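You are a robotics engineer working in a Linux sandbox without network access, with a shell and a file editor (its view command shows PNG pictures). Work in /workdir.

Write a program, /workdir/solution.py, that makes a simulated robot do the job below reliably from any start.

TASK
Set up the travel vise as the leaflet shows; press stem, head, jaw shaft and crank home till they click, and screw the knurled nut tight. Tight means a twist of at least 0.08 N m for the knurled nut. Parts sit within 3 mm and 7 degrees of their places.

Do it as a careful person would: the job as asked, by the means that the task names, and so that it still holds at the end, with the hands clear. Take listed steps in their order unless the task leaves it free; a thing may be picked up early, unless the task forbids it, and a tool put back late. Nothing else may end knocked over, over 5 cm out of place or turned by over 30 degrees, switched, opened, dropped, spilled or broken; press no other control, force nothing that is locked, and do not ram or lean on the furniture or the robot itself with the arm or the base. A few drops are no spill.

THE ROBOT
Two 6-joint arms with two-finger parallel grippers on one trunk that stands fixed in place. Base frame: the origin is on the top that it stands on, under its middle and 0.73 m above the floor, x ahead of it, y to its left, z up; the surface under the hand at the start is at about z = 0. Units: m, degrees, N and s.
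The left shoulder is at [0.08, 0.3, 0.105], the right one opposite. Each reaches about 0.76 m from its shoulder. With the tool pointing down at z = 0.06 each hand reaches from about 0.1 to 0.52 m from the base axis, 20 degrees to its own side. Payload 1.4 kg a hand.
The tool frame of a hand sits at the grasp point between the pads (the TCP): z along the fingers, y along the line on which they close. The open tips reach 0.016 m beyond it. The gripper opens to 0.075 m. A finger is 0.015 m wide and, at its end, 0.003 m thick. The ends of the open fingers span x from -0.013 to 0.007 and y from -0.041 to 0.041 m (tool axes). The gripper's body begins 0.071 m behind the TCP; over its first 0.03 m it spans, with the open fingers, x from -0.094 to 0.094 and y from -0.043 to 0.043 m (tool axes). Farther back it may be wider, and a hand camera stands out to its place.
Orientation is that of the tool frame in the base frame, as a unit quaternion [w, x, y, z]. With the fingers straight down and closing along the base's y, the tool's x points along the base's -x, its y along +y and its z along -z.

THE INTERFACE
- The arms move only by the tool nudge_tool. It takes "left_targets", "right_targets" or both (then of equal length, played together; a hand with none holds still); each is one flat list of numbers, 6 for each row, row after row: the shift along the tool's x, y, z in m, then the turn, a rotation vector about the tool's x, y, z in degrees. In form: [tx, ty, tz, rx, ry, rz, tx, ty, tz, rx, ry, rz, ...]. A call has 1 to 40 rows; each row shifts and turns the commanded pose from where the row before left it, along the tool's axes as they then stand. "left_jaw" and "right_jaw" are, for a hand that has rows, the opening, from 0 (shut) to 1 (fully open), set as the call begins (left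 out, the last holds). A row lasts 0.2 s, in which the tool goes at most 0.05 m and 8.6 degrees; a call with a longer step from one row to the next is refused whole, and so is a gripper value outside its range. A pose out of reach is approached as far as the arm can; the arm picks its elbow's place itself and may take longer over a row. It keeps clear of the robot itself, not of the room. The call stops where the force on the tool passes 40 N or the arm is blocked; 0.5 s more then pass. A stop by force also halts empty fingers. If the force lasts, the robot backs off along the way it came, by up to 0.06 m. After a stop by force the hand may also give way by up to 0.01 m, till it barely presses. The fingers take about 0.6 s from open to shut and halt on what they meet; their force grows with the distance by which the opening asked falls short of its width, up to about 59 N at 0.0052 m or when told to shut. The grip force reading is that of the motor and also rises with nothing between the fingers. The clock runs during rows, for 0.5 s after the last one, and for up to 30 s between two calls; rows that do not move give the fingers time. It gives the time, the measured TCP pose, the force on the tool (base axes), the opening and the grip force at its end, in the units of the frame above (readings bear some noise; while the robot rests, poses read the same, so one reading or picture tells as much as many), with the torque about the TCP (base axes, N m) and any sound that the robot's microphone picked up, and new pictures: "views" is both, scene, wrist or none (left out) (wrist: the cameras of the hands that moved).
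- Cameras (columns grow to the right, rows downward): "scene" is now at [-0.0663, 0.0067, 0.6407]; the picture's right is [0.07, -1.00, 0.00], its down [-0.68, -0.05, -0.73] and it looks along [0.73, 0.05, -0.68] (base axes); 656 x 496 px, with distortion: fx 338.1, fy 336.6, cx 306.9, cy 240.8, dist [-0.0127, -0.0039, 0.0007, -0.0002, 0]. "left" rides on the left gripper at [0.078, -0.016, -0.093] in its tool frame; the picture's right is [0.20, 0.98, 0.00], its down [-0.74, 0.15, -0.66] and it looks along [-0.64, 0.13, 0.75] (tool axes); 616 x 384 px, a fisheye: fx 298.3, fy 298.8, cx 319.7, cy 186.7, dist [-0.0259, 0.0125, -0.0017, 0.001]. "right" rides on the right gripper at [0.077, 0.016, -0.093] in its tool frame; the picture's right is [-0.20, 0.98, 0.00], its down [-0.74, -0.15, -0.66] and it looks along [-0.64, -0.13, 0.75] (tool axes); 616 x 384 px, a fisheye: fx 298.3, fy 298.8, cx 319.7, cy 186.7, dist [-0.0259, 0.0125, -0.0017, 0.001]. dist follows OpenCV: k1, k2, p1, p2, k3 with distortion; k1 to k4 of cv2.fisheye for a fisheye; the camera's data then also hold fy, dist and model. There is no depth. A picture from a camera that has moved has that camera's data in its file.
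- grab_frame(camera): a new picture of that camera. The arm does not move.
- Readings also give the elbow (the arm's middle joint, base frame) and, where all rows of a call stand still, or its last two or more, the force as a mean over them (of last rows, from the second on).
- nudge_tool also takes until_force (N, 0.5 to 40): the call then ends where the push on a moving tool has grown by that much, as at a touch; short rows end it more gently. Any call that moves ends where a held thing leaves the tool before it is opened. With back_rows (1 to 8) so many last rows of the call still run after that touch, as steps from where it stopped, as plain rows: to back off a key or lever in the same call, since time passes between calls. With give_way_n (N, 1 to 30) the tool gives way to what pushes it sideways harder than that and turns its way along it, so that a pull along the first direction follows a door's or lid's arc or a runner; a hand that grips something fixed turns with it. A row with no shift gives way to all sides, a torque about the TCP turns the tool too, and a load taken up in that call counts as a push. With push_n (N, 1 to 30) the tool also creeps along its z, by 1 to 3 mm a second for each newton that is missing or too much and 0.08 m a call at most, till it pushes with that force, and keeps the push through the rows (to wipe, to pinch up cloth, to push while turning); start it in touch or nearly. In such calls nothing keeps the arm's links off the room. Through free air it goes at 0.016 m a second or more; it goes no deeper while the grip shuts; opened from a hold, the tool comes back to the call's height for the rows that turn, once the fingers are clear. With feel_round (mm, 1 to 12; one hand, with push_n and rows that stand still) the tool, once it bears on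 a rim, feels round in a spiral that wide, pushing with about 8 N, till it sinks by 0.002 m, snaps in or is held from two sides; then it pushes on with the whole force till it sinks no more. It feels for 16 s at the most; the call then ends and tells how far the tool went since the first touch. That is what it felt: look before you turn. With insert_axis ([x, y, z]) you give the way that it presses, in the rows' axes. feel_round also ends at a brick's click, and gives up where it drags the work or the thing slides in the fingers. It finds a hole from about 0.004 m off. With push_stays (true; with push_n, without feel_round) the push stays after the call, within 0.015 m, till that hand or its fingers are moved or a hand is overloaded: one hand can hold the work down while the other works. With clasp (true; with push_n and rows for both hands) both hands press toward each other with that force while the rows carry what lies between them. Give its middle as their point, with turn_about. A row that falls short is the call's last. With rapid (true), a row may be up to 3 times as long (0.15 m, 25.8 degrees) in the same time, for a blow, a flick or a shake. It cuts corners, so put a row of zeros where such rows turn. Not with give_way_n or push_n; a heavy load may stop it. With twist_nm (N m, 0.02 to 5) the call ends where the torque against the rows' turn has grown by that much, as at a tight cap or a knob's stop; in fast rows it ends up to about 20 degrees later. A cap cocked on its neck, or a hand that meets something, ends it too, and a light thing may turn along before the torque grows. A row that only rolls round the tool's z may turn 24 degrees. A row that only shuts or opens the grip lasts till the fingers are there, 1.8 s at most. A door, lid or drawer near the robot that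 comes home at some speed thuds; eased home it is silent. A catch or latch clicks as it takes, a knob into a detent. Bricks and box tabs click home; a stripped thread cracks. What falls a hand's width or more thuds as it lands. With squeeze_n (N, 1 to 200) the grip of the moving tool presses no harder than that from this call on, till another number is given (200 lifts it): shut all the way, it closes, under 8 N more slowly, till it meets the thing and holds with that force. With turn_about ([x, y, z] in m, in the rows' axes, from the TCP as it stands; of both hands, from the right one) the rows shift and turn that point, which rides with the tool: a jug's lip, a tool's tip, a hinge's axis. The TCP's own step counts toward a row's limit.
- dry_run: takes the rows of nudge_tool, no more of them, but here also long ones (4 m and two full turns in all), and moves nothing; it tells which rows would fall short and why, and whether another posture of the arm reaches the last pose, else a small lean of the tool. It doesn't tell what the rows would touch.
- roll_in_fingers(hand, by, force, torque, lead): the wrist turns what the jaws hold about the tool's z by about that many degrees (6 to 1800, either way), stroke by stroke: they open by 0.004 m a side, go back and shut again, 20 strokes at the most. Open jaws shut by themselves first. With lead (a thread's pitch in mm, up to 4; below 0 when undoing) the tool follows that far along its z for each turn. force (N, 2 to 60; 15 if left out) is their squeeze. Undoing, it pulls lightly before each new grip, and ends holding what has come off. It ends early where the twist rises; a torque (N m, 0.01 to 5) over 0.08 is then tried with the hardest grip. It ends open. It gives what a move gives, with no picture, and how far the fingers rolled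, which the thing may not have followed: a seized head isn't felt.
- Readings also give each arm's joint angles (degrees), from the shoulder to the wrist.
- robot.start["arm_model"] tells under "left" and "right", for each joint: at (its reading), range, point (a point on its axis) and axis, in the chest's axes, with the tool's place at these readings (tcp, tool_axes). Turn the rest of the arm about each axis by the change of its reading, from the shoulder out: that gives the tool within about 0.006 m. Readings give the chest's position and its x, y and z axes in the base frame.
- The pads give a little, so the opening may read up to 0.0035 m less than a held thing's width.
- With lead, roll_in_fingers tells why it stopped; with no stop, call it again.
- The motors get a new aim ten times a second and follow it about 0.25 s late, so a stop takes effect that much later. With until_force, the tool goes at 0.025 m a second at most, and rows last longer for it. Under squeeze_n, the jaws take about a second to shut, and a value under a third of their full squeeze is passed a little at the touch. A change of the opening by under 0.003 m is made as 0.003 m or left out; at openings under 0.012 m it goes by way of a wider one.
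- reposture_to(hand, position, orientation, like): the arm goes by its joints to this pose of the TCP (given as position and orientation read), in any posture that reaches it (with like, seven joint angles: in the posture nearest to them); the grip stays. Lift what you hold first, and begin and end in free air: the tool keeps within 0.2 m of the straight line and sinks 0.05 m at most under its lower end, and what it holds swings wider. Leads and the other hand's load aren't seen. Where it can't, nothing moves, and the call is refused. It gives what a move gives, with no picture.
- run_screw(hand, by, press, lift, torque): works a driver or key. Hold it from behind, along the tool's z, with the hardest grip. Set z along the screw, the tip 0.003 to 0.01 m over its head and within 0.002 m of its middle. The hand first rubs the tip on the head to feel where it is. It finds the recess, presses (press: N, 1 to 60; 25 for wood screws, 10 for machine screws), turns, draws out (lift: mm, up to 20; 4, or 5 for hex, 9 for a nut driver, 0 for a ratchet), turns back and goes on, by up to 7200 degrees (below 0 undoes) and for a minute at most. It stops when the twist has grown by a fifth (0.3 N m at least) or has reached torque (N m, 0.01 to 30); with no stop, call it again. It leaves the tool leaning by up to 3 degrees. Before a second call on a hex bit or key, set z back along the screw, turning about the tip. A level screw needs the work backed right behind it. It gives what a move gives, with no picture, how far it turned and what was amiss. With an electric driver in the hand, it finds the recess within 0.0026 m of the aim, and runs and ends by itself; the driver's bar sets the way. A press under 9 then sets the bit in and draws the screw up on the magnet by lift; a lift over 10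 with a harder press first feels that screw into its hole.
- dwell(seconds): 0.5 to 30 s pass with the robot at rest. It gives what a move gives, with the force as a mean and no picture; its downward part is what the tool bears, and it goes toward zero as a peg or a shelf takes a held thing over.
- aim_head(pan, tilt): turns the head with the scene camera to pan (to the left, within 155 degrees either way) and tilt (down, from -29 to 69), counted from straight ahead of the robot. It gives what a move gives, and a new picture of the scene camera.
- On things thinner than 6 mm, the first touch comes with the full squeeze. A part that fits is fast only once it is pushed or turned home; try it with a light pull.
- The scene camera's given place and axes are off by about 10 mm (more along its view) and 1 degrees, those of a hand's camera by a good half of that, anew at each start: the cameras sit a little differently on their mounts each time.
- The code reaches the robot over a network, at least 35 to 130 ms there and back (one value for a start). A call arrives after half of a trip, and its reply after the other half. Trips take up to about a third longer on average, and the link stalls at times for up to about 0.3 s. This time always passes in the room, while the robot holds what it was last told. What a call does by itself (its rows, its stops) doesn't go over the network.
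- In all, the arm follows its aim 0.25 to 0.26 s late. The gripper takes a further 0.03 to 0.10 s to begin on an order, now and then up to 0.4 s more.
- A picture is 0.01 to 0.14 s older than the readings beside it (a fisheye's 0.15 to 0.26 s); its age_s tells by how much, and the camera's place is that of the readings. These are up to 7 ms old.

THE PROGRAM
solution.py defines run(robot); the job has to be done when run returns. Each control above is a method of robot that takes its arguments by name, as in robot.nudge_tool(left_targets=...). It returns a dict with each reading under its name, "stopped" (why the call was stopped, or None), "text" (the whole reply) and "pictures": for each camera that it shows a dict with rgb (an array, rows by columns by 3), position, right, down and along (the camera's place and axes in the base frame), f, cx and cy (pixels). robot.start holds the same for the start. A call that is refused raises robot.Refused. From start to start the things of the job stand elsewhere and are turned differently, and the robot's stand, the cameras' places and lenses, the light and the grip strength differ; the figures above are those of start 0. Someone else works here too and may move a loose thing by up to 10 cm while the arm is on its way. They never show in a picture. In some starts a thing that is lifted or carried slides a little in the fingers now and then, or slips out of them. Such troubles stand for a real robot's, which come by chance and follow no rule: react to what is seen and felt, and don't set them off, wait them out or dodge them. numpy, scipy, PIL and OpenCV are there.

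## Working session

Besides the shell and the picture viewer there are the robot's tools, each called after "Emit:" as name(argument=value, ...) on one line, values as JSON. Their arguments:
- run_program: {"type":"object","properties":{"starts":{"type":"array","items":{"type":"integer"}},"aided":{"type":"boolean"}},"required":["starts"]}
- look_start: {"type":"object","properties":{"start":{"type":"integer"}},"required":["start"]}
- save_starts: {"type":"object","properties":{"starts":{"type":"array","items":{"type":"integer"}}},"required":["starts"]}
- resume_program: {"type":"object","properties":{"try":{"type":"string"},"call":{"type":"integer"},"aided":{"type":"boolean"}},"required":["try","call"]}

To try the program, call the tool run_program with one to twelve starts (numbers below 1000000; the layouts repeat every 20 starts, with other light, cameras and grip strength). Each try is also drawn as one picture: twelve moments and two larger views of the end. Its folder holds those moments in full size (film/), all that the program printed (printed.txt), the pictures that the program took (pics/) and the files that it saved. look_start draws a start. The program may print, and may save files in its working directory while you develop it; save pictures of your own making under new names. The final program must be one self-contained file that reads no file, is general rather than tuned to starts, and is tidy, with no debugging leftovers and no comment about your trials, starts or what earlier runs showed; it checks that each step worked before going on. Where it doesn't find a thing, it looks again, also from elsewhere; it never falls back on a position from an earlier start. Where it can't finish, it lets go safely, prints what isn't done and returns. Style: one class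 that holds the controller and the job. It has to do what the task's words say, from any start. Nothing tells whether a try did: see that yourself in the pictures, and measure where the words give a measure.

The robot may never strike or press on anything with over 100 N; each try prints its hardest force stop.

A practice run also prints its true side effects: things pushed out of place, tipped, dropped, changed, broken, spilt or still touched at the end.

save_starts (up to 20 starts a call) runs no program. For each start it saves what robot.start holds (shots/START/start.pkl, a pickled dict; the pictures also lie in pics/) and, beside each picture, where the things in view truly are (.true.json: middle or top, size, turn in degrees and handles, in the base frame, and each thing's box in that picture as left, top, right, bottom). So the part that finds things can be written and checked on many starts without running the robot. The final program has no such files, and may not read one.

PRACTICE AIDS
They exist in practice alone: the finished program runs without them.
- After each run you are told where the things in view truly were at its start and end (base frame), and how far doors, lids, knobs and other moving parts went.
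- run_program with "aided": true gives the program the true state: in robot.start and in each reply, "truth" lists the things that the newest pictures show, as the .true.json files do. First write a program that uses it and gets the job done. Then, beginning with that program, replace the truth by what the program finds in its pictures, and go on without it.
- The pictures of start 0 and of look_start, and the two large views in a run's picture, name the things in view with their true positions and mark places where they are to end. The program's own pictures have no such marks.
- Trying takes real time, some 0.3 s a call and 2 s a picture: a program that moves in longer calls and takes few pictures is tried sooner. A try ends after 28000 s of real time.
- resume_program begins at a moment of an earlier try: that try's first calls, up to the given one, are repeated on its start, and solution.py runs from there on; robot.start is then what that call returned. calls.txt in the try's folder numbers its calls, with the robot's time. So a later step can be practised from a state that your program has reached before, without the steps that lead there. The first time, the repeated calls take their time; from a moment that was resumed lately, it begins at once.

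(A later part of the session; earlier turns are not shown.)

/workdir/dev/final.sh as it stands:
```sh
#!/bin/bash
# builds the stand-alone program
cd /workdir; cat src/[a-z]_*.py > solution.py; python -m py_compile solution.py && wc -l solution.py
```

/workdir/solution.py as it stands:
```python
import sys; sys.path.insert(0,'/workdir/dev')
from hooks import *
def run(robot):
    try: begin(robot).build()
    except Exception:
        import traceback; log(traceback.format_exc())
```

Emit:
run_program(starts=[200,201,204,208,209,211,213,215,219,228,229,141], aided=true)

```text
start 200: the program ran to its end; ended at 1527 s after 1143 calls; force stops 0; side effects: none; picture: runs/067_start200/film.png
truly, at the start (base frame, m): vise pedestal middle [0.458, -0.019, 0.016], turned -177.0 degrees; brass sleeve middle [0.467, 0.079, 0.018], turned -114.0 degrees; bobbin rest middle [0.292, 0.137, 0.023], turned 70.0 degrees; sight screen middle [0.45, -0.23, 0.033], turned 129.0 degrees; square stem middle [0.485, 0.17, 0.06], turned -90.0 degrees; vise head middle [0.345, -0.186, 0.011], turned -93.0 degrees; jaw shaft middle [0.305, -0.03, 0.024], turned 90.0 degrees; rotary crank middle [0.421, 0.211, 0.008], turned 131.0 degrees; knurled nut middle [0.373, -0.12, 0.007], turned -169.0 degrees; sun gear middle [0.39, 0.315, 0.021], turned -80.0 degrees; crank knob middle [0.318, 0.312, 0.01], turned -90.0 degrees; planet gear middle [0.475, 0.325, 0.006], turned -67.0 degrees; planet gear middle [0.405, 0.39, 0.006], turned -44.0 degrees; crank arm middle [0.314, 0.397, 0.009], turned -102.0 degrees; planet gear middle [0.485, 0.405, 0.006], turned -90.0 degrees; pin cap middle [0.303, 0.49, 0.006], turned -90.0 degrees
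truly, at the end (base frame, m): vise pedestal middle [0.201, -0.09, 0.016], turned -74.0 degrees; brass sleeve middle [0.191, -0.057, 0.05], turned -164.0 degrees; bobbin rest middle [0.209, -0.118, 0.089], turned -74.0 degrees; sight screen middle [0.225, -0.106, 0.113], turned -74.0 degrees; vise head middle [0.191, -0.057, 0.129], turned -76.0 degrees; jaw shaft middle [0.199, -0.088, 0.134], turned -166.0 degrees; rotary crank middle [0.183, -0.025, 0.12], turned 30.0 degrees; knurled nut middle [0.191, -0.057, 0.151], turned 147.0 degrees; crank arm middle [0.314, 0.397, 0.009], turned -102.0 degrees; crank knob middle [0.318, 0.312, 0.01], turned -90.0 degrees; pin cap middle [0.303, 0.49, 0.006], turned -90.0 degrees; sun gear middle [0.39, 0.315, 0.021], turned -80.0 degrees; planet gear middle [0.405, 0.39, 0.006], turned -44.0 degrees; pin cap middle [0.299, 0.545, 0.006], turned -90.0 degrees; gear base middle [0.41, 0.54, 0.018], turned -90.0 degrees; planet gear middle [0.475, 0.325, 0.006], turned -67.0 degrees
the pedestal is in place
the stem is in place
the sleeve is in place
the rest is in place
the screen is in place
the head is in place
trouble: stopped in row 6 (right hand): the held thing left the tool; the commanded pose is now the measured one
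trouble: stopped in row 8 (left hand): the held thing left the tool; the commanded pose is now the measured one
the shaft is in place
the crank is in place
the nut is in place
the vise is set up

start 201: the program ran to its end; ended at 1440 s after 1093 calls; force stops 0; side effects: none; picture: runs/067_start201/film.png
truly, at the start (base frame, m): vise pedestal middle [0.139, -0.016, 0.016], turned -90.0 degrees; brass sleeve middle [0.205, 0.293, 0.018], turned 168.0 degrees; bobbin rest middle [0.212, -0.185, 0.023], turned -19.0 degrees; sight screen middle [0.335, -0.294, 0.033], turned -4.0 degrees; square stem middle [0.435, 0.22, 0.06], turned -90.0 degrees; vise head middle [0.399, -0.115, 0.011], turned -121.0 degrees; jaw shaft middle [0.255, 0.02, 0.024], turned 90.0 degrees; rotary crank middle [0.295, 0.127, 0.008], turned 48.0 degrees; knurled nut middle [0.254, -0.106, 0.007], turned -123.0 degrees; sun gear middle [0.34, 0.365, 0.021], turned -80.0 degrees; planet gear middle [0.425, 0.375, 0.006], turned -67.0 degrees; crank knob middle [0.268, 0.362, 0.01], turned -90.0 degrees; planet gear middle [0.355, 0.44, 0.006], turned -44.0 degrees; planet gear middle [0.435, 0.455, 0.006], turned -90.0 degrees; crank arm middle [0.264, 0.447, 0.009], turned -102.0 degrees; pin cap middle [0.253, 0.54, 0.006], turned -90.0 degrees
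truly, at the end (base frame, m): vise pedestal middle [0.19, -0.096, 0.016], turned -77.0 degrees; brass sleeve middle [0.182, -0.062, 0.05], turned 13.0 degrees; bobbin rest middle [0.197, -0.124, 0.089], turned -77.0 degrees; sight screen middle [0.213, -0.113, 0.113], turned -77.0 degrees; vise head middle [0.182, -0.062, 0.129], turned -80.0 degrees; jaw shaft middle [0.188, -0.094, 0.134], turned 11.0 degrees; rotary crank middle [0.176, -0.03, 0.12], turned 163.0 degrees; knurled nut middle [0.182, -0.062, 0.151], turned -92.0 degrees; crank knob middle [0.268, 0.362, 0.01], turned -90.0 degrees; sun gear middle [0.34, 0.365, 0.021], turned -80.0 degrees; crank arm middle [0.264, 0.447, 0.009], turned -102.0 degrees; planet gear middle [0.355, 0.44, 0.006], turned -44.0 degrees; pin cap middle [0.253, 0.54, 0.006], turned -90.0 degrees; planet gear middle [0.425, 0.375, 0.006], turned -67.0 degrees; planet gear middle [0.435, 0.455, 0.006], turned -90.0 degrees; pin cap middle [0.249, 0.595, 0.006], turned -90.0 degrees
the pedestal is in place
the stem is in place
the sleeve is in place
the rest is in place
trouble: stopped in row 7 (right hand): the held thing left the tool; the commanded pose is now the measured one
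the screen is in place
the head is in place
the shaft is in place
the crank is in place
trouble: stopped in row 9 (right hand): the held thing left the tool; the commanded pose is now the measured one
the nut is in place
the vise is set up

start 204: the program ran to its end; ended at 1407 s after 1070 calls; force stops 0; side effects: none; picture: runs/067_start204/film.png
truly, at the start (base frame, m): vise pedestal middle [0.193, 0.167, 0.016], turned 31.0 degrees; brass sleeve middle [0.453, 0.081, 0.018], turned 71.0 degrees; bobbin rest middle [0.186, -0.026, 0.023], turned 47.0 degrees; sight screen middle [0.436, -0.209, 0.033], turned -83.0 degrees; square stem middle [0.485, 0.22, 0.06], turned -90.0 degrees; vise head middle [0.463, 0.003, 0.011], turned -110.0 degrees; jaw shaft middle [0.305, 0.02, 0.024], turned 90.0 degrees; rotary crank middle [0.261, 0.328, 0.008], turned -99.0 degrees; knurled nut middle [0.365, -0.056, 0.007], turned 91.0 degrees; sun gear middle [0.39, 0.365, 0.021], turned -80.0 degrees; crank knob middle [0.318, 0.362, 0.01], turned -90.0 degrees; planet gear middle [0.475, 0.375, 0.006], turned -67.0 degrees; planet gear middle [0.405, 0.44, 0.006], turned -44.0 degrees; crank arm middle [0.314, 0.447, 0.009], turned -102.0 degrees; planet gear middle [0.485, 0.455, 0.006], turned -90.0 degrees; pin cap middle [0.303, 0.54, 0.006], turned -90.0 degrees
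truly, at the end (base frame, m): vise pedestal middle [0.185, -0.097, 0.016], turned -75.0 degrees; brass sleeve middle [0.176, -0.063, 0.05], turned 16.0 degrees; bobbin rest middle [0.193, -0.125, 0.089], turned -75.0 degrees; sight screen middle [0.209, -0.113, 0.113], turned -75.0 degrees; square stem middle [0.176, -0.063, 0.066], turned -165.0 degrees; vise head middle [0.176, -0.063, 0.129], turned -77.0 degrees; jaw shaft middle [0.183, -0.094, 0.134], turned 17.0 degrees; rotary crank middle [0.168, -0.031, 0.12], turned 14.0 degrees; knurled nut middle [0.175, -0.063, 0.151], turned 44.0 degrees; crank knob middle [0.318, 0.362, 0.01], turned -90.0 degrees; crank arm middle [0.314, 0.447, 0.009], turned -102.0 degrees; sun gear middle [0.39, 0.365, 0.021], turned -80.0 degrees; pin cap middle [0.303, 0.54, 0.006], turned -90.0 degrees; planet gear middle [0.405, 0.44, 0.006], turned -44.0 degrees; pin cap middle [0.299, 0.595, 0.006], turned -90.0 degrees; planet gear middle [0.475, 0.375, 0.006], turned -67.0 degrees
trouble: stopped in row 2 (right hand): the held thing left the tool; the commanded pose is now the measured one
the pedestal is in place
the stem is in place
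the sleeve is in place
the rest is in place
the screen is in place
the head is in place
the shaft is in place
the crank is in place
the nut is in place
the vise is set up

start 208: the program ran to its end; ended at 1375 s after 1015 calls; force stops 0; side effects: none; picture: runs/067_start208/film.png
truly, at the start (base frame, m): vise pedestal middle [0.43, -0.117, 0.016], turned 46.0 degrees; brass sleeve middle [0.404, -0.243, 0.018], turned -12.0 degrees; bobbin rest middle [0.278, -0.329, 0.023], turned -78.0 degrees; sight screen middle [0.495, -0.361, 0.033], turned -24.0 degrees; square stem middle [0.485, 0.12, 0.06], turned -90.0 degrees; vise head middle [0.303, 0.141, 0.011], turned -11.0 degrees; jaw shaft middle [0.305, -0.08, 0.024], turned 90.0 degrees; rotary crank middle [0.552, 0.2, 0.008], turned -114.0 degrees; knurled nut middle [0.214, -0.015, 0.007], turned -163.0 degrees; sun gear middle [0.39, 0.265, 0.021], turned -80.0 degrees; planet gear middle [0.405, 0.34, 0.006], turned -44.0 degrees; crank knob middle [0.318, 0.262, 0.01], turned -90.0 degrees; planet gear middle [0.475, 0.275, 0.006], turned -67.0 degrees; crank arm middle [0.314, 0.347, 0.009], turned -102.0 degrees; planet gear middle [0.485, 0.355, 0.006], turned -90.0 degrees; pin cap middle [0.303, 0.44, 0.006], turned -90.0 degrees
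truly, at the end (base frame, m): vise pedestal middle [0.199, -0.09, 0.016], turned -79.0 degrees; brass sleeve middle [0.192, -0.056, 0.05], turned -79.0 degrees; bobbin rest middle [0.204, -0.119, 0.089], turned -80.0 degrees; sight screen middle [0.221, -0.108, 0.113], turned -80.0 degrees; square stem middle [0.192, -0.056, 0.066], turned -170.0 degrees; vise head middle [0.193, -0.056, 0.129], turned -81.0 degrees; jaw shaft middle [0.198, -0.088, 0.134], turned 12.0 degrees; rotary crank middle [0.187, -0.024, 0.121], turned 89.0 degrees; knurled nut middle [0.193, -0.057, 0.151], turned -35.0 degrees; pin cap middle [0.303, 0.44, 0.006], turned -90.0 degrees; crank arm middle [0.314, 0.347, 0.009], turned -102.0 degrees; pin cap middle [0.299, 0.495, 0.006], turned -90.0 degrees; crank knob middle [0.318, 0.262, 0.01], turned -90.0 degrees; planet gear middle [0.405, 0.34, 0.006], turned -44.0 degrees; sun gear middle [0.39, 0.265, 0.021], turned -80.0 degrees; gear base middle [0.41, 0.49, 0.018], turned -90.0 degrees
the pedestal is in place
the stem is in place
trouble: stopped in row 34 (right hand): the held thing left the tool; the commanded pose is now the measured one
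trouble: stopped in row 24 (left hand): the held thing left the tool; the commanded pose is now the measured one
the sleeve is in place
the rest is in place
the screen is in place
the head is in place
the shaft is in place
the crank is in place
the nut is in place
the vise is set up

start 209: the program ran to its end; ended at 1382 s after 984 calls; force stops 0; side effects: none; picture: runs/067_start209/film.png
truly, at the start (base frame, m): vise pedestal middle [0.301, 0.178, 0.016], turned 144.0 degrees; brass sleeve middle [0.411, 0.047, 0.018], turned -69.0 degrees; bobbin rest middle [0.202, -0.222, 0.023], turned 30.0 degrees; sight screen middle [0.512, -0.342, 0.033], turned 72.0 degrees; square stem middle [0.485, 0.17, 0.06], turned -90.0 degrees; vise head middle [0.506, 0.241, 0.011], turned -67.0 degrees; jaw shaft middle [0.305, -0.03, 0.024], turned 90.0 degrees; rotary crank middle [0.472, 0.101, 0.008], turned -120.0 degrees; knurled nut middle [0.391, -0.116, 0.007], turned 144.0 degrees; sun gear middle [0.39, 0.315, 0.021], turned -80.0 degrees; crank knob middle [0.318, 0.312, 0.01], turned -90.0 degrees; planet gear middle [0.475, 0.325, 0.006], turned -67.0 degrees; planet gear middle [0.405, 0.39, 0.006], turned -44.0 degrees; crank arm middle [0.314, 0.397, 0.009], turned -102.0 degrees; planet gear middle [0.485, 0.405, 0.006], turned -90.0 degrees; pin cap middle [0.303, 0.49, 0.006], turned -90.0 degrees
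truly, at the end (base frame, m): vise pedestal middle [0.192, -0.094, 0.016], turned -75.0 degrees; brass sleeve middle [0.183, -0.061, 0.05], turned -75.0 degrees; bobbin rest middle [0.2, -0.122, 0.089], turned -75.0 degrees; sight screen middle [0.216, -0.11, 0.113], turned -75.0 degrees; vise head middle [0.183, -0.061, 0.129], turned -76.0 degrees; jaw shaft middle [0.19, -0.092, 0.134], turned 13.0 degrees; rotary crank middle [0.175, -0.029, 0.12], turned -163.0 degrees; knurled nut middle [0.183, -0.061, 0.151], turned 97.0 degrees; crank arm middle [0.314, 0.397, 0.009], turned -102.0 degrees; crank knob middle [0.318, 0.312, 0.01], turned -90.0 degrees; pin cap middle [0.303, 0.49, 0.006], turned -90.0 degrees; sun gear middle [0.39, 0.315, 0.021], turned -80.0 degrees; planet gear middle [0.405, 0.39, 0.006], turned -44.0 degrees; pin cap middle [0.299, 0.545, 0.006], turned -90.0 degrees; gear base middle [0.41, 0.54, 0.018], turned -90.0 degrees; planet gear middle [0.475, 0.325, 0.006], turned -67.0 degrees
trouble: stopped in row 28 (left hand): the held thing left the tool; the commanded pose is now the measured one
the pedestal is in place
the stem is in place
the sleeve is in place
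the rest is in place
the screen is in place
the head is in place
the shaft is in place
the crank is in place
the nut is in place
the vise is set up

start 211: the program ran to its end; ended at 1404 s after 1042 calls; force stops 0; side effects: none; picture: runs/067_start211/film.png
truly, at the start (base frame, m): vise pedestal middle [0.404, -0.166, 0.016], turned 89.0 degrees; brass sleeve middle [0.479, -0.255, 0.018], turned 107.0 degrees; bobbin rest middle [0.207, -0.088, 0.023], turned 22.0 degrees; sight screen middle [0.381, -0.377, 0.033], turned -33.0 degrees; square stem middle [0.485, 0.07, 0.06], turned -90.0 degrees; vise head middle [0.465, -0.017, 0.011], turned -89.0 degrees; jaw shaft middle [0.305, -0.13, 0.024], turned 90.0 degrees; rotary crank middle [0.409, 0.1, 0.008], turned 29.0 degrees; knurled nut middle [0.349, -0.029, 0.007], turned 157.0 degrees; planet gear middle [0.405, 0.29, 0.006], turned -44.0 degrees; sun gear middle [0.39, 0.215, 0.021], turned -80.0 degrees; crank arm middle [0.314, 0.297, 0.009], turned -102.0 degrees; planet gear middle [0.485, 0.305, 0.006], turned -90.0 degrees; planet gear middle [0.475, 0.225, 0.006], turned -67.0 degrees; crank knob middle [0.318, 0.212, 0.01], turned -90.0 degrees; pin cap middle [0.303, 0.39, 0.006], turned -90.0 degrees
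truly, at the end (base frame, m): vise pedestal middle [0.191, -0.093, 0.016], turned -76.0 degrees; brass sleeve middle [0.183, -0.059, 0.05], turned 104.0 degrees; bobbin rest middle [0.199, -0.121, 0.089], turned -75.0 degrees; sight screen middle [0.216, -0.109, 0.113], turned -75.0 degrees; square stem middle [0.183, -0.059, 0.066], turned -165.0 degrees; vise head middle [0.183, -0.059, 0.129], turned -77.0 degrees; jaw shaft middle [0.19, -0.09, 0.134], turned 14.0 degrees; rotary crank middle [0.175, -0.027, 0.12], turned 150.0 degrees; knurled nut middle [0.183, -0.059, 0.151], turned 105.0 degrees; pin cap middle [0.303, 0.39, 0.006], turned -90.0 degrees; pin cap middle [0.299, 0.445, 0.006], turned -90.0 degrees; crank arm middle [0.314, 0.297, 0.009], turned -102.0 degrees; gear base middle [0.41, 0.44, 0.018], turned -90.0 degrees; planet gear middle [0.405, 0.29, 0.006], turned -44.0 degrees; crank knob middle [0.318, 0.212, 0.01], turned -90.0 degrees; sun gear middle [0.39, 0.215, 0.021], turned -80.0 degrees
the pedestal is in place
the stem is in place
the sleeve is in place
the rest is in place
the screen is in place
the head is in place
the shaft is in place
the crank is in place
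the nut is in place
the vise is set up

start 213: the program ran to its end; ended at 1291 s after 1003 calls; force stops 0; side effects: none; picture: runs/067_start213/film.png
truly, at the start (base frame, m): vise pedestal middle [0.128, -0.008, 0.016], turned 77.0 degrees; brass sleeve middle [0.303, -0.043, 0.018], turned -54.0 degrees; bobbin rest middle [0.378, -0.267, 0.023], turned -89.0 degrees; sight screen middle [0.403, -0.03, 0.033], turned -140.0 degrees; square stem middle [0.435, 0.22, 0.06], turned -90.0 degrees; vise head middle [0.331, 0.101, 0.011], turned -163.0 degrees; jaw shaft middle [0.255, 0.02, 0.024], turned 90.0 degrees; rotary crank middle [0.223, 0.193, 0.008], turned 39.0 degrees; knurled nut middle [0.16, 0.099, 0.007], turned -81.0 degrees; sun gear middle [0.34, 0.365, 0.021], turned -80.0 degrees; planet gear middle [0.425, 0.375, 0.006], turned -67.0 degrees; crank knob middle [0.268, 0.362, 0.01], turned -90.0 degrees; planet gear middle [0.355, 0.44, 0.006], turned -44.0 degrees; planet gear middle [0.435, 0.455, 0.006], turned -90.0 degrees; crank arm middle [0.264, 0.447, 0.009], turned -102.0 degrees; pin cap middle [0.253, 0.54, 0.006], turned -90.0 degrees
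truly, at the end (base frame, m): vise pedestal middle [0.196, -0.09, 0.016], turned -76.0 degrees; brass sleeve middle [0.188, -0.057, 0.05], turned -75.0 degrees; bobbin rest middle [0.205, -0.118, 0.089], turned -75.0 degrees; sight screen middle [0.221, -0.106, 0.113], turned -75.0 degrees; square stem middle [0.188, -0.057, 0.066], turned -165.0 degrees; vise head middle [0.188, -0.057, 0.129], turned -76.0 degrees; jaw shaft middle [0.196, -0.087, 0.134], turned -77.0 degrees; rotary crank middle [0.18, -0.025, 0.12], turned -65.0 degrees; knurled nut middle [0.188, -0.056, 0.151], turned -155.0 degrees; crank knob middle [0.268, 0.362, 0.01], turned -90.0 degrees; crank arm middle [0.264, 0.447, 0.009], turned -102.0 degrees; sun gear middle [0.34, 0.365, 0.021], turned -80.0 degrees; planet gear middle [0.355, 0.44, 0.006], turned -44.0 degrees; pin cap middle [0.253, 0.54, 0.006], turned -90.0 degrees; planet gear middle [0.425, 0.375, 0.006], turned -67.0 degrees; pin cap middle [0.249, 0.595, 0.006], turned -90.0 degrees
the pedestal is in place
the stem is in place
the sleeve is in place
the rest is in place
the screen is in place
the head is in place
the shaft is in place
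trouble: stopped in row 11 (right hand): the held thing left the tool; the commanded pose is now the measured one
the crank is in place
the nut is in place
the vise is set up

start 215: the program ran to its end; ended at 1371 s after 1010 calls; force stops 0; side effects: none; picture: runs/067_start215/film.png
truly, at the start (base frame, m): vise pedestal middle [0.446, -0.103, 0.016], turned -96.0 degrees; brass sleeve middle [0.427, 0.056, 0.018], turned 149.0 degrees; bobbin rest middle [0.454, -0.46, 0.023], turned -14.0 degrees; sight screen middle [0.319, -0.324, 0.033], turned 177.0 degrees; square stem middle [0.485, 0.07, 0.06], turned -90.0 degrees; vise head middle [0.537, 0.161, 0.011], turned 172.0 degrees; jaw shaft middle [0.305, -0.13, 0.024], turned 90.0 degrees; rotary crank middle [0.312, 0.003, 0.008], turned 137.0 degrees; knurled nut middle [0.293, -0.235, 0.007], turned 69.0 degrees; planet gear middle [0.405, 0.29, 0.006], turned -44.0 degrees; sun gear middle [0.39, 0.215, 0.021], turned -80.0 degrees; crank arm middle [0.314, 0.297, 0.009], turned -102.0 degrees; planet gear middle [0.485, 0.305, 0.006], turned -90.0 degrees; planet gear middle [0.475, 0.225, 0.006], turned -67.0 degrees; crank knob middle [0.318, 0.212, 0.01], turned -90.0 degrees; pin cap middle [0.303, 0.39, 0.006], turned -90.0 degrees
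truly, at the end (base frame, m): vise pedestal middle [0.198, -0.096, 0.016], turned -75.0 degrees; brass sleeve middle [0.189, -0.062, 0.05], turned 105.0 degrees; bobbin rest middle [0.206, -0.123, 0.089], turned -75.0 degrees; sight screen middle [0.223, -0.111, 0.113], turned -75.0 degrees; square stem middle [0.189, -0.062, 0.066], turned -165.0 degrees; vise head middle [0.189, -0.062, 0.129], turned -77.0 degrees; jaw shaft middle [0.196, -0.093, 0.134], turned 13.0 degrees; rotary crank middle [0.182, -0.03, 0.12], turned 8.0 degrees; knurled nut middle [0.189, -0.062, 0.151], turned -165.0 degrees; pin cap middle [0.303, 0.39, 0.006], turned -90.0 degrees; pin cap middle [0.299, 0.445, 0.006], turned -90.0 degrees; crank arm middle [0.314, 0.297, 0.009], turned -102.0 degrees; gear base middle [0.41, 0.44, 0.018], turned -90.0 degrees; planet gear middle [0.405, 0.29, 0.006], turned -44.0 degrees; crank knob middle [0.318, 0.212, 0.01], turned -90.0 degrees; sun gear middle [0.39, 0.215, 0.021], turned -80.0 degrees
the pedestal is in place
the stem is in place
the sleeve is in place
the rest is in place
the screen is in place
the head is in place
the shaft is in place
the crank is in place
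the nut is in place
the vise is set up

start 219: the program ran to its end; ended at 1454 s after 1045 calls; force stops 0; side effects: none; picture: runs/067_start219/film.png
truly, at the start (base frame, m): vise pedestal middle [0.333, 0.21, 0.016], turned -17.0 degrees; brass sleeve middle [0.474, 0.162, 0.018], turned 68.0 degrees; bobbin rest middle [0.235, -0.132, 0.023], turned 14.0 degrees; sight screen middle [0.428, -0.136, 0.033], turned 3.0 degrees; square stem middle [0.485, 0.22, 0.06], turned -90.0 degrees; vise head middle [0.568, 0.297, 0.011], turned -27.0 degrees; jaw shaft middle [0.305, 0.02, 0.024], turned 90.0 degrees; rotary crank middle [0.484, 0.319, 0.008], turned 168.0 degrees; knurled nut middle [0.353, -0.003, 0.007], turned 36.0 degrees; sun gear middle [0.39, 0.365, 0.021], turned -80.0 degrees; crank knob middle [0.318, 0.362, 0.01], turned -90.0 degrees; planet gear middle [0.475, 0.375, 0.006], turned -67.0 degrees; planet gear middle [0.405, 0.44, 0.006], turned -44.0 degrees; crank arm middle [0.314, 0.447, 0.009], turned -102.0 degrees; planet gear middle [0.485, 0.455, 0.006], turned -90.0 degrees; pin cap middle [0.303, 0.54, 0.006], turned -90.0 degrees
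truly, at the end (base frame, m): vise pedestal middle [0.2, -0.093, 0.016], turned -74.0 degrees; brass sleeve middle [0.19, -0.06, 0.05], turned 16.0 degrees; bobbin rest middle [0.208, -0.121, 0.089], turned -74.0 degrees; sight screen middle [0.224, -0.109, 0.113], turned -74.0 degrees; vise head middle [0.19, -0.06, 0.129], turned -76.0 degrees; jaw shaft middle [0.198, -0.091, 0.134], turned 16.0 degrees; rotary crank middle [0.182, -0.028, 0.12], turned 73.0 degrees; knurled nut middle [0.19, -0.06, 0.151], turned -9.0 degrees; crank knob middle [0.318, 0.362, 0.01], turned -90.0 degrees; crank arm middle [0.314, 0.447, 0.009], turned -102.0 degrees; sun gear middle [0.39, 0.365, 0.021], turned -80.0 degrees; pin cap middle [0.303, 0.54, 0.006], turned -90.0 degrees; planet gear middle [0.405, 0.44, 0.006], turned -44.0 degrees; pin cap middle [0.299, 0.595, 0.006], turned -90.0 degrees; planet gear middle [0.475, 0.375, 0.006], turned -67.0 degrees; planet gear middle [0.485, 0.455, 0.006], turned -90.0 degrees
the pedestal is in place
the stem is in place
the sleeve is in place
the rest is in place
the screen is in place
the head is in place
the shaft is in place
trouble: stopped in row 5 (left hand): the held thing left the tool; the commanded pose is now the measured one
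the crank is in place
the nut is in place
the vise is set up

start 228: the program ran to its end; ended at 1405 s after 1057 calls; force stops 0; side effects: none; picture: runs/067_start228/film.png
truly, at the start (base frame, m): vise pedestal middle [0.43, -0.117, 0.016], turned 46.0 degrees; brass sleeve middle [0.404, -0.243, 0.018], turned -12.0 degrees; bobbin rest middle [0.278, -0.329, 0.023], turned -78.0 degrees; sight screen middle [0.495, -0.361, 0.033], turned -24.0 degrees; square stem middle [0.485, 0.12, 0.06], turned -90.0 degrees; vise head middle [0.303, 0.141, 0.011], turned -11.0 degrees; jaw shaft middle [0.305, -0.08, 0.024], turned 90.0 degrees; rotary crank middle [0.552, 0.2, 0.008], turned -114.0 degrees; knurled nut middle [0.214, -0.015, 0.007], turned -163.0 degrees; sun gear middle [0.39, 0.265, 0.021], turned -80.0 degrees; planet gear middle [0.405, 0.34, 0.006], turned -44.0 degrees; crank knob middle [0.318, 0.262, 0.01], turned -90.0 degrees; planet gear middle [0.475, 0.275, 0.006], turned -67.0 degrees; crank arm middle [0.314, 0.347, 0.009], turned -102.0 degrees; planet gear middle [0.485, 0.355, 0.006], turned -90.0 degrees; pin cap middle [0.303, 0.44, 0.006], turned -90.0 degrees
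truly, at the end (base frame, m): vise pedestal middle [0.19, -0.102, 0.016], turned -88.0 degrees; brass sleeve middle [0.189, -0.068, 0.05], turned -88.0 degrees; bobbin rest middle [0.192, -0.131, 0.089], turned -87.0 degrees; sight screen middle [0.211, -0.123, 0.113], turned -87.0 degrees; vise head middle [0.189, -0.068, 0.129], turned -89.0 degrees; jaw shaft middle [0.189, -0.1, 0.134], turned 19.0 degrees; rotary crank middle [0.188, -0.035, 0.12], turned 7.0 degrees; knurled nut middle [0.189, -0.068, 0.151], turned 176.0 degrees; pin cap middle [0.303, 0.44, 0.006], turned -90.0 degrees; crank arm middle [0.314, 0.347, 0.009], turned -102.0 degrees; pin cap middle [0.299, 0.495, 0.006], turned -90.0 degrees; crank knob middle [0.318, 0.262, 0.01], turned -90.0 degrees; planet gear middle [0.405, 0.34, 0.006], turned -44.0 degrees; sun gear middle [0.39, 0.265, 0.021], turned -80.0 degrees; gear base middle [0.41, 0.49, 0.018], turned -90.0 degrees; planet gear middle [0.485, 0.355, 0.006], turned -90.0 degrees
the pedestal is in place
the stem is in place
the sleeve is in place
the rest is in place
the screen is in place
the head is in place
the shaft is in place
the crank is in place
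the nut is in place
the vise is set up

start 229: the program ran to its end; ended at 1363 s after 1012 calls; force stops 0; side effects: none; picture: runs/067_start229/film.png
truly, at the start (base frame, m): vise pedestal middle [0.301, 0.178, 0.016], turned 144.0 degrees; brass sleeve middle [0.411, 0.047, 0.018], turned -69.0 degrees; bobbin rest middle [0.202, -0.222, 0.023], turned 30.0 degrees; sight screen middle [0.512, -0.342, 0.033], turned 72.0 degrees; square stem middle [0.485, 0.17, 0.06], turned -90.0 degrees; vise head middle [0.506, 0.241, 0.011], turned -67.0 degrees; jaw shaft middle [0.305, -0.03, 0.024], turned 90.0 degrees; rotary crank middle [0.472, 0.101, 0.008], turned -120.0 degrees; knurled nut middle [0.391, -0.116, 0.007], turned 144.0 degrees; sun gear middle [0.39, 0.315, 0.021], turned -80.0 degrees; crank knob middle [0.318, 0.312, 0.01], turned -90.0 degrees; planet gear middle [0.475, 0.325, 0.006], turned -67.0 degrees; planet gear middle [0.405, 0.39, 0.006], turned -44.0 degrees; crank arm middle [0.314, 0.397, 0.009], turned -102.0 degrees; planet gear middle [0.485, 0.405, 0.006], turned -90.0 degrees; pin cap middle [0.303, 0.49, 0.006], turned -90.0 degrees
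truly, at the end (base frame, m): vise pedestal middle [0.208, -0.086, 0.016], turned -76.0 degrees; brass sleeve middle [0.199, -0.052, 0.05], turned -76.0 degrees; bobbin rest middle [0.215, -0.114, 0.089], turned -76.0 degrees; sight screen middle [0.232, -0.103, 0.113], turned -76.0 degrees; vise head middle [0.199, -0.052, 0.129], turned -79.0 degrees; jaw shaft middle [0.206, -0.084, 0.134], turned 11.0 degrees; rotary crank middle [0.193, -0.02, 0.12], turned 9.0 degrees; knurled nut middle [0.199, -0.052, 0.151], turned 102.0 degrees; crank arm middle [0.314, 0.397, 0.009], turned -102.0 degrees; crank knob middle [0.318, 0.312, 0.01], turned -90.0 degrees; pin cap middle [0.303, 0.49, 0.006], turned -90.0 degrees; sun gear middle [0.39, 0.315, 0.021], turned -80.0 degrees; planet gear middle [0.405, 0.39, 0.006], turned -44.0 degrees; pin cap middle [0.299, 0.545, 0.006], turned -90.0 degrees; gear base middle [0.41, 0.54, 0.018], turned -90.0 degrees; planet gear middle [0.475, 0.325, 0.006], turned -67.0 degrees
trouble: stopped in row 13 (left hand): the held thing left the tool; the commanded pose is now the measured one
the pedestal is in place
the stem is in place
the sleeve is in place
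the rest is in place
the screen is in place
trouble: stopped in row 5 (left hand): the held thing left the tool; the commanded pose is now the measured one
the head is in place
the shaft is in place
the crank is in place
the nut is in place
the vise is set up

start 141: the program ran to its end; ended at 1368 s after 1074 calls; force stops 0; side effects: none; picture: runs/067_start141/film.png
truly, at the start (base frame, m): vise pedestal middle [0.139, -0.016, 0.016], turned -90.0 degrees; brass sleeve middle [0.205, 0.293, 0.018], turned 168.0 degrees; bobbin rest middle [0.212, -0.185, 0.023], turned -19.0 degrees; sight screen middle [0.335, -0.294, 0.033], turned -4.0 degrees; square stem middle [0.435, 0.22, 0.06], turned -90.0 degrees; vise head middle [0.399, -0.115, 0.011], turned -121.0 degrees; jaw shaft middle [0.255, 0.02, 0.024], turned 90.0 degrees; rotary crank middle [0.295, 0.127, 0.008], turned 48.0 degrees; knurled nut middle [0.254, -0.106, 0.007], turned -123.0 degrees; sun gear middle [0.34, 0.365, 0.021], turned -80.0 degrees; planet gear middle [0.425, 0.375, 0.006], turned -67.0 degrees; crank knob middle [0.268, 0.362, 0.01], turned -90.0 degrees; planet gear middle [0.355, 0.44, 0.006], turned -44.0 degrees; planet gear middle [0.435, 0.455, 0.006], turned -90.0 degrees; crank arm middle [0.264, 0.447, 0.009], turned -102.0 degrees; pin cap middle [0.253, 0.54, 0.006], turned -90.0 degrees
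truly, at the end (base frame, m): vise pedestal middle [0.176, -0.094, 0.016], turned -77.0 degrees; brass sleeve middle [0.167, -0.06, 0.05], turned 14.0 degrees; bobbin rest middle [0.183, -0.122, 0.089], turned -77.0 degrees; sight screen middle [0.199, -0.11, 0.113], turned -77.0 degrees; vise head middle [0.168, -0.06, 0.129], turned -78.0 degrees; jaw shaft middle [0.174, -0.091, 0.134], turned 13.0 degrees; rotary crank middle [0.161, -0.027, 0.121], turned 97.0 degrees; knurled nut middle [0.168, -0.06, 0.151], turned 12.0 degrees; crank knob middle [0.268, 0.362, 0.01], turned -90.0 degrees; sun gear middle [0.34, 0.365, 0.021], turned -80.0 degrees; crank arm middle [0.264, 0.447, 0.009], turned -102.0 degrees; planet gear middle [0.355, 0.44, 0.006], turned -44.0 degrees; pin cap middle [0.253, 0.54, 0.006], turned -90.0 degrees; planet gear middle [0.425, 0.375, 0.006], turned -67.0 degrees; planet gear middle [0.435, 0.455, 0.006], turned -90.0 degrees; pin cap middle [0.249, 0.595, 0.006], turned -90.0 degrees
the pedestal is in place
the stem is in place
the sleeve is in place
the rest is in place
the screen is in place
the head is in place
the shaft is in place
the crank is in place
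the nut is in place
the vise is set up
```

```bash
cd /workdir && cp -r src src_067 && python dev/sum.py 067; grep -h "BLOCKED\|back_out" runs/067_*/log.txt; grep "^ glance" runs/067_*/log.txt | awk '{for(i=1;i<=NF;i++) if($i=="by" && $(i+1)>25) print}' | cut -c6-170
```

```text
067_start141 R> R =set_pe(60); L L seek 20N [T0.7] =stem(83); L [T-1.3] =sleeve(80); L L [T-1.2] =rest(64); R seek [T0.5] =screen(67); L> L high219 seek 20N [T-0.3] =head(139); R seek 16N [T-1.2] =shaft(120); R> L seek 6N [T-1.2] =crank(163); R> R high223 threadT screw 111 steps 1  5  4 13 17 20 -11 [T0.3] =nut(295) 
067_start200 R =set_pe(31); L 18N [T0.1] =stem(73); L [T-1.0] =sleeve(87); L seek [T-0.7] =rest(68); R [T1.1] =screen(62); R> L> L seek 18N [T-0.4] =head(177); R
   !! 517 stopped in row 6 (right hand): the held thing left the tool drive < glide < pick < fetch < mount
   ????? perchT NONE L>
   !! 589 stopped in row 8 (left hand): the held thing left the tool drive < follow < follow < travel < put < fetch < mount
    L> R R seek 16N~ [T-0.7] =shaft(256); L> L 18N [T-1.2] =crank(134); R high225 threadT screw 111 steps  2 4 2 4 10 16 25 -5 [T0.2] =nut(252) 
067_start201 R> L> L =set_pe(98); L [T0.7] L 20N [T0.0] =stem(99); L [T-0.2] =sleeve(71); L seek [T-0.7] =rest(64); R
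   !! 353 stopped in row 7 (right hand): the held thing left the tool drive < follow < follow < travel < insert < insert < mount
    R> L> L [T-0.0] =screen(123); R> R high276 18N [T-1.1] =head(104); R seek 16N~ [T-0.3] =shaft(112); R> high207 L 18N [T0.4] =crank(134); R THUD
   !! 822 stopped in row 9 (right hand): the held thing left the tool drive < follow < follow < travel < insert < insert < mount
    R high246 threadT screw 112 steps  3 7 4 4 15 25 25 -3 [T-0.1] =nut(285) 
067_start204 L> R
   !! 66 stopped in row 2 (right hand): the held thing left the tool drive < glide < settle < settle < put < set_pedestal
    L =set_pe(100); L [T2.1] L 18N [T0.9] =stem(104); L seek [T-1.2] =sleeve(90); L [T-1.0] =rest(61); R high201 seek [T1.2] =screen(72); R> L 20N [T-0.8] =head(109); R seek 16N [T-0.3] =shaft(126); L> L> L 14N [T0.1] =crank(153); R threadT screw 112 steps 5 4 4 10 18 25 19 -8 [T-0.2] =nut(252) 
067_start208 L> R =set_pe(73); L 18N [T3.1] =stem(63); R high205 THUD
   !! 155 stopped in row 34 (right hand): the held thing left the tool drive < follow < follow < travel < insert < insert < mount
    L>
   !! 178 stopped in row 24 (left hand): the held thing left the tool drive < follow < follow < travel < put < fetch < mount
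    L high211 [T-0.9] =sleeve(122); R high201 [T0.2] =rest(59); R seek [T0.8] =screen(66); R> L seek 18N [T-0.1] =head(107); R 18N [T-0.4] =shaft(124); L> L 18N [T1.1] =crank(129); R high223 seek threadT screw 111 steps  6 6 4 10 2 14 21 -8 [T0.1] =nut(269) 
067_start209 NONE R> L
   !! 83 stopped in row 28 (left hand): the held thing left the tool drive < follow < follow < travel < put < set_pedestal
    R? R =set_pe(126); L 20N [T-0.6] =stem(68); L high212 [T-0.8] =sleeve(71); R high203 [T-0.1] =rest(67); R seek [T1.7] =screen(65); L> L seek 18N [T-0.7] =head(103); R seek 16N~ [T-0.2] =shaft(98); L> L seek 18N [T0.3] =crank(140); R high226 threadT screw 111 steps  2 6 5 3 11 26 27 -7 [T0.1] =nut(243) 
067_start211 L> R =set_pe(61); L 6N [T0.2] =stem(74); R seek [T-0.9] =sleeve(95); R seek [T-0.5] =rest(79); R [T0.8] =screen(52); L> L> L seek 20N [T-0.4] =head(160); R high257 seek 16N [T-0.1] =shaft(118); R> L 14N [T1.2] =crank(139); R threadT screw 112 steps 2 7 5 11 17 14 18 -5 [T-0.1] =nut(261) 
067_start213 R =set_pe(40); L L 20N [T0.5] =stem(72); L high210 [T-0.2] =sleeve(83); R high200 [T-0.5] =rest(76); R seek [T1.0] =screen(63); L> L seek 16N [T-0.4] =head(107); L> R 16N~ [T-0.1] =shaft(142); R>
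   !! 607 stopped in row 11 (right hand): the held thing left the tool drive < follow < follow < travel < put < fetch < mount
    L> L 8N [T0.5] =crank(165); R high222 threadT screw 111 steps 5  7  5 11 16 22 -11 [T0.1] =nut(252) 
067_start215 R>? L =set_pe(72); L seek 14N [T-1.3] =stem(79); L high211 [T-1.3] =sleeve(81); R [T-0.5] =rest(59); R seek [T2.0] =screen(76); L> L> R seek 18N [T0.3] =head(159); R high261 16N [T0.0] =shaft(104); L> L seek 18N [T1.8] =crank(135); R threadT screw 111 steps  8 2 3 5 16 21 20 -9 [T-0.0] =nut(242) 
067_start219 L> L =set_pe(76); L 16N [T-0.8] =stem(65); L high210 seek [T-1.3] =sleeve(94); L seek [T-0.9] =rest(69); R [T0.9] =screen(63); NONE R> R high231 seek 20N [T-0.9] =head(156); R 16N [T-0.2] =shaft(95); L> L
   !! 669 stopped in row 5 (left hand): the held thing left the tool drive < follow < follow < travel < insert < insert < mount
    L 20N [T0.1] =crank(166); R threadT screw 111 steps 6  5  4 16 19 22 -10 [T0.4] =nut(258) 
067_start228 R> L> R =set_pe(98); L 16N [T0.2] =stem(90); R high204 seek [T0.1] =sleeve(107); L seek [T-0.3] =rest(60); R [T0.7] =screen(61); R> R seek 20N [T-0.7] =head(139); R 16N [T-0.7] =shaft(115); L> L 18N [T1.3] =crank(133); R threadT screw 112 steps 5 5 3 10 18 17 16 -9 [T-0.1] =nut(251) 
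067_start229 NONE NONE R> L
   !! 91 stopped in row 13 (left hand): the held thing left the tool drive < follow < follow < travel < put < set_pedestal
    L =set_pe(133); L 16N [T-0.5] =stem(62); L high212 [T-0.4] =sleeve(67); R high202 [T-0.5] =rest(65); R seek [T1.8] =screen(77); L>
   !! 425 stopped in row 5 (left hand): the held thing left the tool drive < follow < follow < travel < put < fetch < mount
    L> R 20N [T-1.3] =head(125); R 16N~ [T-0.1] =shaft(107); L> L 18N [T1.9] =crank(126); R high225 threadT screw 111 steps  6 0 2 4 12 18 23 -3 [T0.3] =nut(247) 
067_start141/log.txt: glance 4 pedestal pede 86 d2.4,0.8 by 31 at [150.6, -22.5, 16.0] yaw -90.4 err [11.6, -6.5, -0.0] tyaw -90.0 tilt 0
067_start141/log.txt: glance 4 head head 76 d1.5,0.3 by 36 at [411.2, -124.8, 11.0] yaw -120.7 err [12.2, -9.8, -0.0] tyaw -121.0 tilt 90
067_start141/log.txt: glance 4 nut nut 87 d0.4,2.8 by 34 at [268.2, -112.8, 6.8] yaw -3.6 err [14.2, -6.8, -0.2] tyaw -123.0 tilt 0
067_start141/log.txt: glance 34 crank cran 72 d0.6,0.1 by 34 at [309.8, 126.9, 8.1] yaw 138.7 err [14.8, -0.1, 0.1] tyaw 48.0 tilt 90
067_start208/log.txt: glance 140 screen scre 73 d6.0,0.3 by 77 at [574.3, -385.1, 32.6] yaw -27.7 err [13.3, 14.9, -0.4] tyaw -29.0 tilt 0
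067_start219/log.txt: glance 4 nut nut 79 d1.3,0.8 by 32 at [343.3, 15.1, 6.8] yaw 4.0 err [-9.7, 18.1, -0.2] tyaw 36.0 tilt 0
```

```bash
cd /workdir && grep -n "STEP" runs/067_start228/log.txt | cut -c1-140; awk '/STEP set_pedestal/{f=1} f{print} /STEP sleeve/{exit}' runs/067_start228/log.txt | grep -v glance | cut -c1-180
```

```text
10:STEP overview True at [420.6, -102.9, 16.0] yaw 45.8 err [-9.4, 14.1, -0.0] tyaw 46.0 tilt 0
45:STEP set_pedestal True at [194.0, -94.4, 16.1] yaw -76.2 err [-4.0, 1.6, 0.1] tyaw -78.0 tilt 0
68:STEP stem True at [187.8, -61.0, 66.5] yaw -75.6 err [-3.2, 1.0, 0.5] tyaw -167.0 tilt 0
91:STEP sleeve True at [187.6, -62.9, 50.8] yaw -82.0 err [-2.4, 3.1, 0.8] tyaw -86.0 tilt 0
108:STEP rest True at [196.6, -127.3, 89.0] yaw -81.6 err [-0.4, 1.7, 0.0] tyaw -84.0 tilt 2
127:STEP screen True at [214.7, -118.8, 114.3] yaw -82.4 err [0.7, 1.2, 1.3] tyaw -84.0 tilt 2
157:STEP head True at [187.0, -68.7, 129.5] yaw -85.9 err [-2.0, -0.7, 0.5] tyaw -88.0 tilt 0
191:STEP shaft True at [188.7, -98.4, 134.5] yaw -86.0 err [-1.3, 1.6, 0.5] tyaw -5.0 tilt 90
232:STEP crank True at [183.7, -32.4, 121.0] yaw -85.0 err [-4.3, 2.6, 1.0] tyaw 18.0 tilt 89
250:STEP nut True at [185.7, -67.2, 151.9] yaw -85.7 err [-3.3, 0.8, 0.9] tyaw 176.0 tilt 0
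252:STEP clear_hands True at [186.4, -101.8, 17.1] yaw -85.8 err [-3.6, 0.2, 1.1] tyaw -88.0 tilt 0
STEP set_pedestal True at [194.0, -94.4, 16.1] yaw -76.2 err [-4.0, 1.6, 0.1] tyaw -78.0 tilt 0
== checkpoint set_pedestal call 100 t 152.4 offs [[1.8, 0.8, 0.1, 4.1, 0.2, 1.6], [1.8, 0.2, -0.5, -0.4, 1.0, -3.5]]
 look 102 l   
 spot 102 left stem True stem 72 d7.2,0.4 at [474.4, 130.7, 60.1] yaw -88.2 err [-10.6, 10.7, 0.1] tyaw -90.0 tilt 0 0.2s
PLAN stem left grip 51 seat 1 open 34 q [-25.0, 22.0, 90.0, 40.0, 77.0, -24.0] -> [-70.0, 6.0, 109.0, 35.0, 93.0, 5.0] [186.0, -61.0, 10.0] [ 0. -0.  1.] 0.1s
 settle 104 107 [-0.1, 0.4, 0.2, 2.6, 0.1, 1.8]
 look 108 l stem 71 d2.3,0.6; rest 68 d3.0,0.7  
 look 112 l stem 73 d1.3,0.5; rest 69 d0.5,0.1  
 jaw 115 left 0 -> 9.0 57.1
 look 117 l stem 84 d0.6,1.1  
== checkpoint stemheld call 117 t 175.7 offs [[1.7, 0.5, 0.3, 3.5, -0.0, 1.3], [1.7, 0.2, -0.5, -0.3, 1.0, -3.6]]
 look 125 l stem 72; pede 87 d6.2,1.0  
 look 126 r pede 81 d3.3,0.6; stem 65 d0.8,0.3  
 look 133 l stem 69; pede 88 d1.8,0.3  
 look 134 r pede 82; stem 63  
  151 feed 23.1 22.6 19.9/1N 18.8/0N 17.3 17.3 14.6/1N at 14.6 side [0.5, -0.1] rot [0.0, 0.1, 0.1]
 look 152 l stem 73; pede 85 d1.2,0.2  
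  178 feed 11.2 10.9 10.7/1N .. 6.4/3N 6.5/3N 6.2/3N 6.2/3N 5.3/3N 5.2/3N 3.5/3N 3.6/3N 3.5/3N at 3.5 side [-0.2, 3.8] rot [1.0, -0.1, -0.2]
   # 184 nudge_tool None heard: snap
  185 press 3.0/6N 2.6/8N 2.2/10N 1.8/12N 0.9/14N -0.2/16N 3.1 at 3.1 side [-1.3, 4.3] rot [0.9, 0.0, -0.1]
 look 190 l stem 72 d4.5,2.2; pede 84 d3.7,0.6  
  190 left True at 0.2 side [-0.1, 0.0] rot [-0.9, 0.8, 0.4]
STEP stem True at [187.8, -61.0, 66.5] yaw -75.6 err [-3.2, 1.0, 0.5] tyaw -167.0 tilt 0
== checkpoint stem call 190 t 258.8 offs [[1.6, 0.8, 0.2, 3.7, 0.1, 1.3], [1.7, 0.3, -0.6, -0.4, 1.0, -3.7]]
 look 192 r   
 spot 192 right sleeve True slee 85 d1.4,1.0 at [406.7, -236.5, 18.0] yaw -8.4 err [2.7, 6.5, -0.0] tyaw -12.0 tilt 0 0.2s
PLAN sleeve right grip 124 seat 0 open 46 q [7.0, 20.0, 101.0, 58.0, 70.0, -89.0] -> [64.0, -6.0, 124.0, 46.0, 101.0, 34.0] [187.0, -60.0, 32.0] [ 0. -0.  1.] 0.1s
 look 196 r slee 84 d1.7,2.3  
 look 199 r slee 87  
 jaw 203 right 0 -> 20.7 57.6
 look 205 r slee 86  
== checkpoint sleeveheld call 205 t 277.9 offs [[1.7, 0.8, 0.2, 3.7, 0.1, 1.3], [1.7, 0.3, -0.6, -0.4, 1.0, -3.7]]
 high sleeve 204 3
 look 212 r slee 82; pede 88 d1.4,0.2; stem 62 d1.1,0.8  
 look 213 l stem 68 d2.3,0.5; slee 86 d1.8,0.1  
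 look 216 r slee 84; pede 85; stem 62  
 look 217 l stem 70; slee 78  
  228 feed 90.5 90.5/1N 90.3/2N 90.6/2N at 90.6 side [-0.7, 0.1] rot [1.4, -0.6, -2.0]
  248 seek  at 87.5 side [1.7, -0.9] rot [3.0, -1.5, -0.2]
  249 feed 83.2 at 83.2 side [3.1, 1.2] rot [0.7, -1.0, -0.3]
 look 250 r slee 84; pede 84 d3.1,4.8; stem 58  
  291 feed 83.1 83.0/1N 82.9/2N .. 19.1 16.3 13.1 10.5 7.0 4.0 1.2 1.1 1.0/1N at 1.0 side [-0.4, -0.5] rot [0.2, 0.7, 0.1]
 look 297 r slee 75 d0.8,1.0; pede 86 d1.1,1.0; stem 69 d0.5,0.6  
  297 left True at 0.1 side [-0.1, -0.1] rot [-0.8, 0.0, -0.1]
STEP sleeve True at [187.6, -62.9, 50.8] yaw -82.0 err [-2.4, 3.1, 0.8] tyaw -86.0 tilt 0
```

```bash
cd /workdir && bash dev/final.sh && python dev/lint.py && cp solution.py dev/solution_067.py && diff dev/solution_064.py solution.py; awk 'length>120' solution.py | wc -l
```

```text
2402 solution.py
unused def run
unused def __init__
long route 43
long plan 57
no docstring: ['__init__', 'wanted', 'clear', 'holds']
blank runs [] lines 2402
1111c1111,1112
<         """Fits a known thing. True if it is there, False if it should show and doesn't, None if it is out of sight."""
---
>         """Fits a known thing. True if it is there, False if it should show and doesn't, None if it is out of sight.
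>         The worse a held part fits, the farther it may have slid."""
1121c1122
<             pads = adjoint(inverse(self.things[name].local) @ shift(PAD))
---
>             pads = ramp(quality(fit), 0.78, 0.54) * adjoint(inverse(self.things[name].local) @ shift(PAD))
1153,1154c1154,1156
<     def spot(self, view, camera, name, near=0 * X, reach=1.0, knocked=False):
<         """Looks for a part in a picture, within a reach of a place, and notes where it is."""
---
>     def spot(self, view, camera, name, near=0 * X, reach=1.0, knocked=False, glance=False):
>         """Looks for a part in a picture, within a reach of a place, and notes where it is. For a mere glance, in a
>         picture of something else, it has to show clearly."""
1169c1171
<         if not fit or fit.worth < (0.5 if camera == 'scene' else SURE):
---
>         if not fit or fit.worth < (0.5 if camera == 'scene' else SURE + 0.09 * glance):
1180c1182
<         self.things[name].rough = np.linalg.norm(fit.place[:3, 3]) > 0.27
---
>         self.things[name].rough = glance or np.linalg.norm(fit.place[:3, 3]) > 0.27
1296a1299,1300
>         """Glides until the tool is at a pose. False if something keeps it far off."""
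>         trim = self.arms[hand].trim
1300c1304,1308
<                 return
---
>                 break
>             if k > 1 and np.linalg.norm(miss[3:]) > 8 * MM:
>                 self.arms[hand].trim = trim
>                 return False
>         return True
1684c1692
<         lies farther off. What was taken for another part in the same place is forgotten."""
---
>         lies farther off."""
1698,1700c1706
<                 for other in [other for other in LOOKS if other in self.things and self.things[other].rough]:
<                     if np.linalg.norm(carry(self.world(other), LOOKS[other].anchor) - point) < 0.015:
<                         self.forget(other)
---
>                 self.check_neighbours(view, hand, point)
1705a1712,1721
>     def check_neighbours(self, view, hand, point):
>         """Follows the loose parts round the place of one that was found, since they may have been moved. What was
>         taken for another part in that very place is forgotten."""
>         for name in [name for name in LOOKS if self.located(name) and self.things[name].rough]:
>             place = carry(self.world(name), LOOKS[name].anchor)
>             if np.linalg.norm(place - point) < 0.015:
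>                 self.forget(name)
>             elif np.linalg.norm(place - point) < 0.25 and not self.things[name].parent and name not in self.fumbled:
>                 self.spot(view, hand, name, place, 0.13, glance=True)
> 
1889c1905,1906
<         """Looks how a part sits in the fingers; if it does not show as it should, it may have slid or swung far."""
---
>         """Looks how a part sits in the fingers; if it does not show as it should, it may have slid or swung far.
>         Gives the picture."""
1895,1896c1912,1914
<             if self.look(hand, name).seen[name] is not False:
<                 return
---
>             view = self.look(hand, name)
>             if view.seen[name] is not False:
>                 return view
2011c2029
<     def entered(self, name, lead=2 * MM):
---
>     def entered(self, name, lead=2 * MM, aside=6 * MM):
2015c2033
<                     and np.linalg.norm(np.cross(self.offset(name, fit.seats[0]), fit.way)) < 6 * MM)
---
>                     and np.linalg.norm(np.cross(self.offset(name, fit.seats[0]), fit.way)) < aside)
2123c2141,2142
<             self.settle(hand, self.holding(name, seat, travel + distance))
---
>             if not self.settle(hand, self.holding(name, seat, travel + distance)) and distance < distances[0]:
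>                 raise RuntimeError(f'the {name} meets something short of its place')
2125c2144,2145
<             self.check_hold(hand, name)
---
>             if self.missing(self.check_hold(hand, name), 'pedestal'):
>                 raise RuntimeError('the vise is not where it was')
2150c2170
<             self.push(hand, self.holding(name, seat, fit.travel + 0.006), 0 * X)
---
>             self.back_out(name, 0.012)
2152a2173,2179
>     def back_out(self, name, margin):
>         """Draws a held part straight back from its place, since it may be farther in than it seems."""
>         hand, fit = self.things[name].parent, FITS[name]
>         length = margin + max(fit.travel - self.depth(name, fit.seats[0]), 0)
>         self.push(hand, self.world(hand), 0 * X)
>         self.glide(hand, shift(-length * self.way(name)) @ self.world(hand), 0.004, gain=0)
> 
2298,2299c2325,2326
<                 back = -0.015 * self.way(name) if self.entered(name, -0.01) else 0 * X
<                 self.glide(hand, shift(back) @ self.world(hand), 0.004, gain=0)
---
>                 if self.entered(name, -0.025, 0.03):
>                     self.back_out(name, 0.02)
0
```

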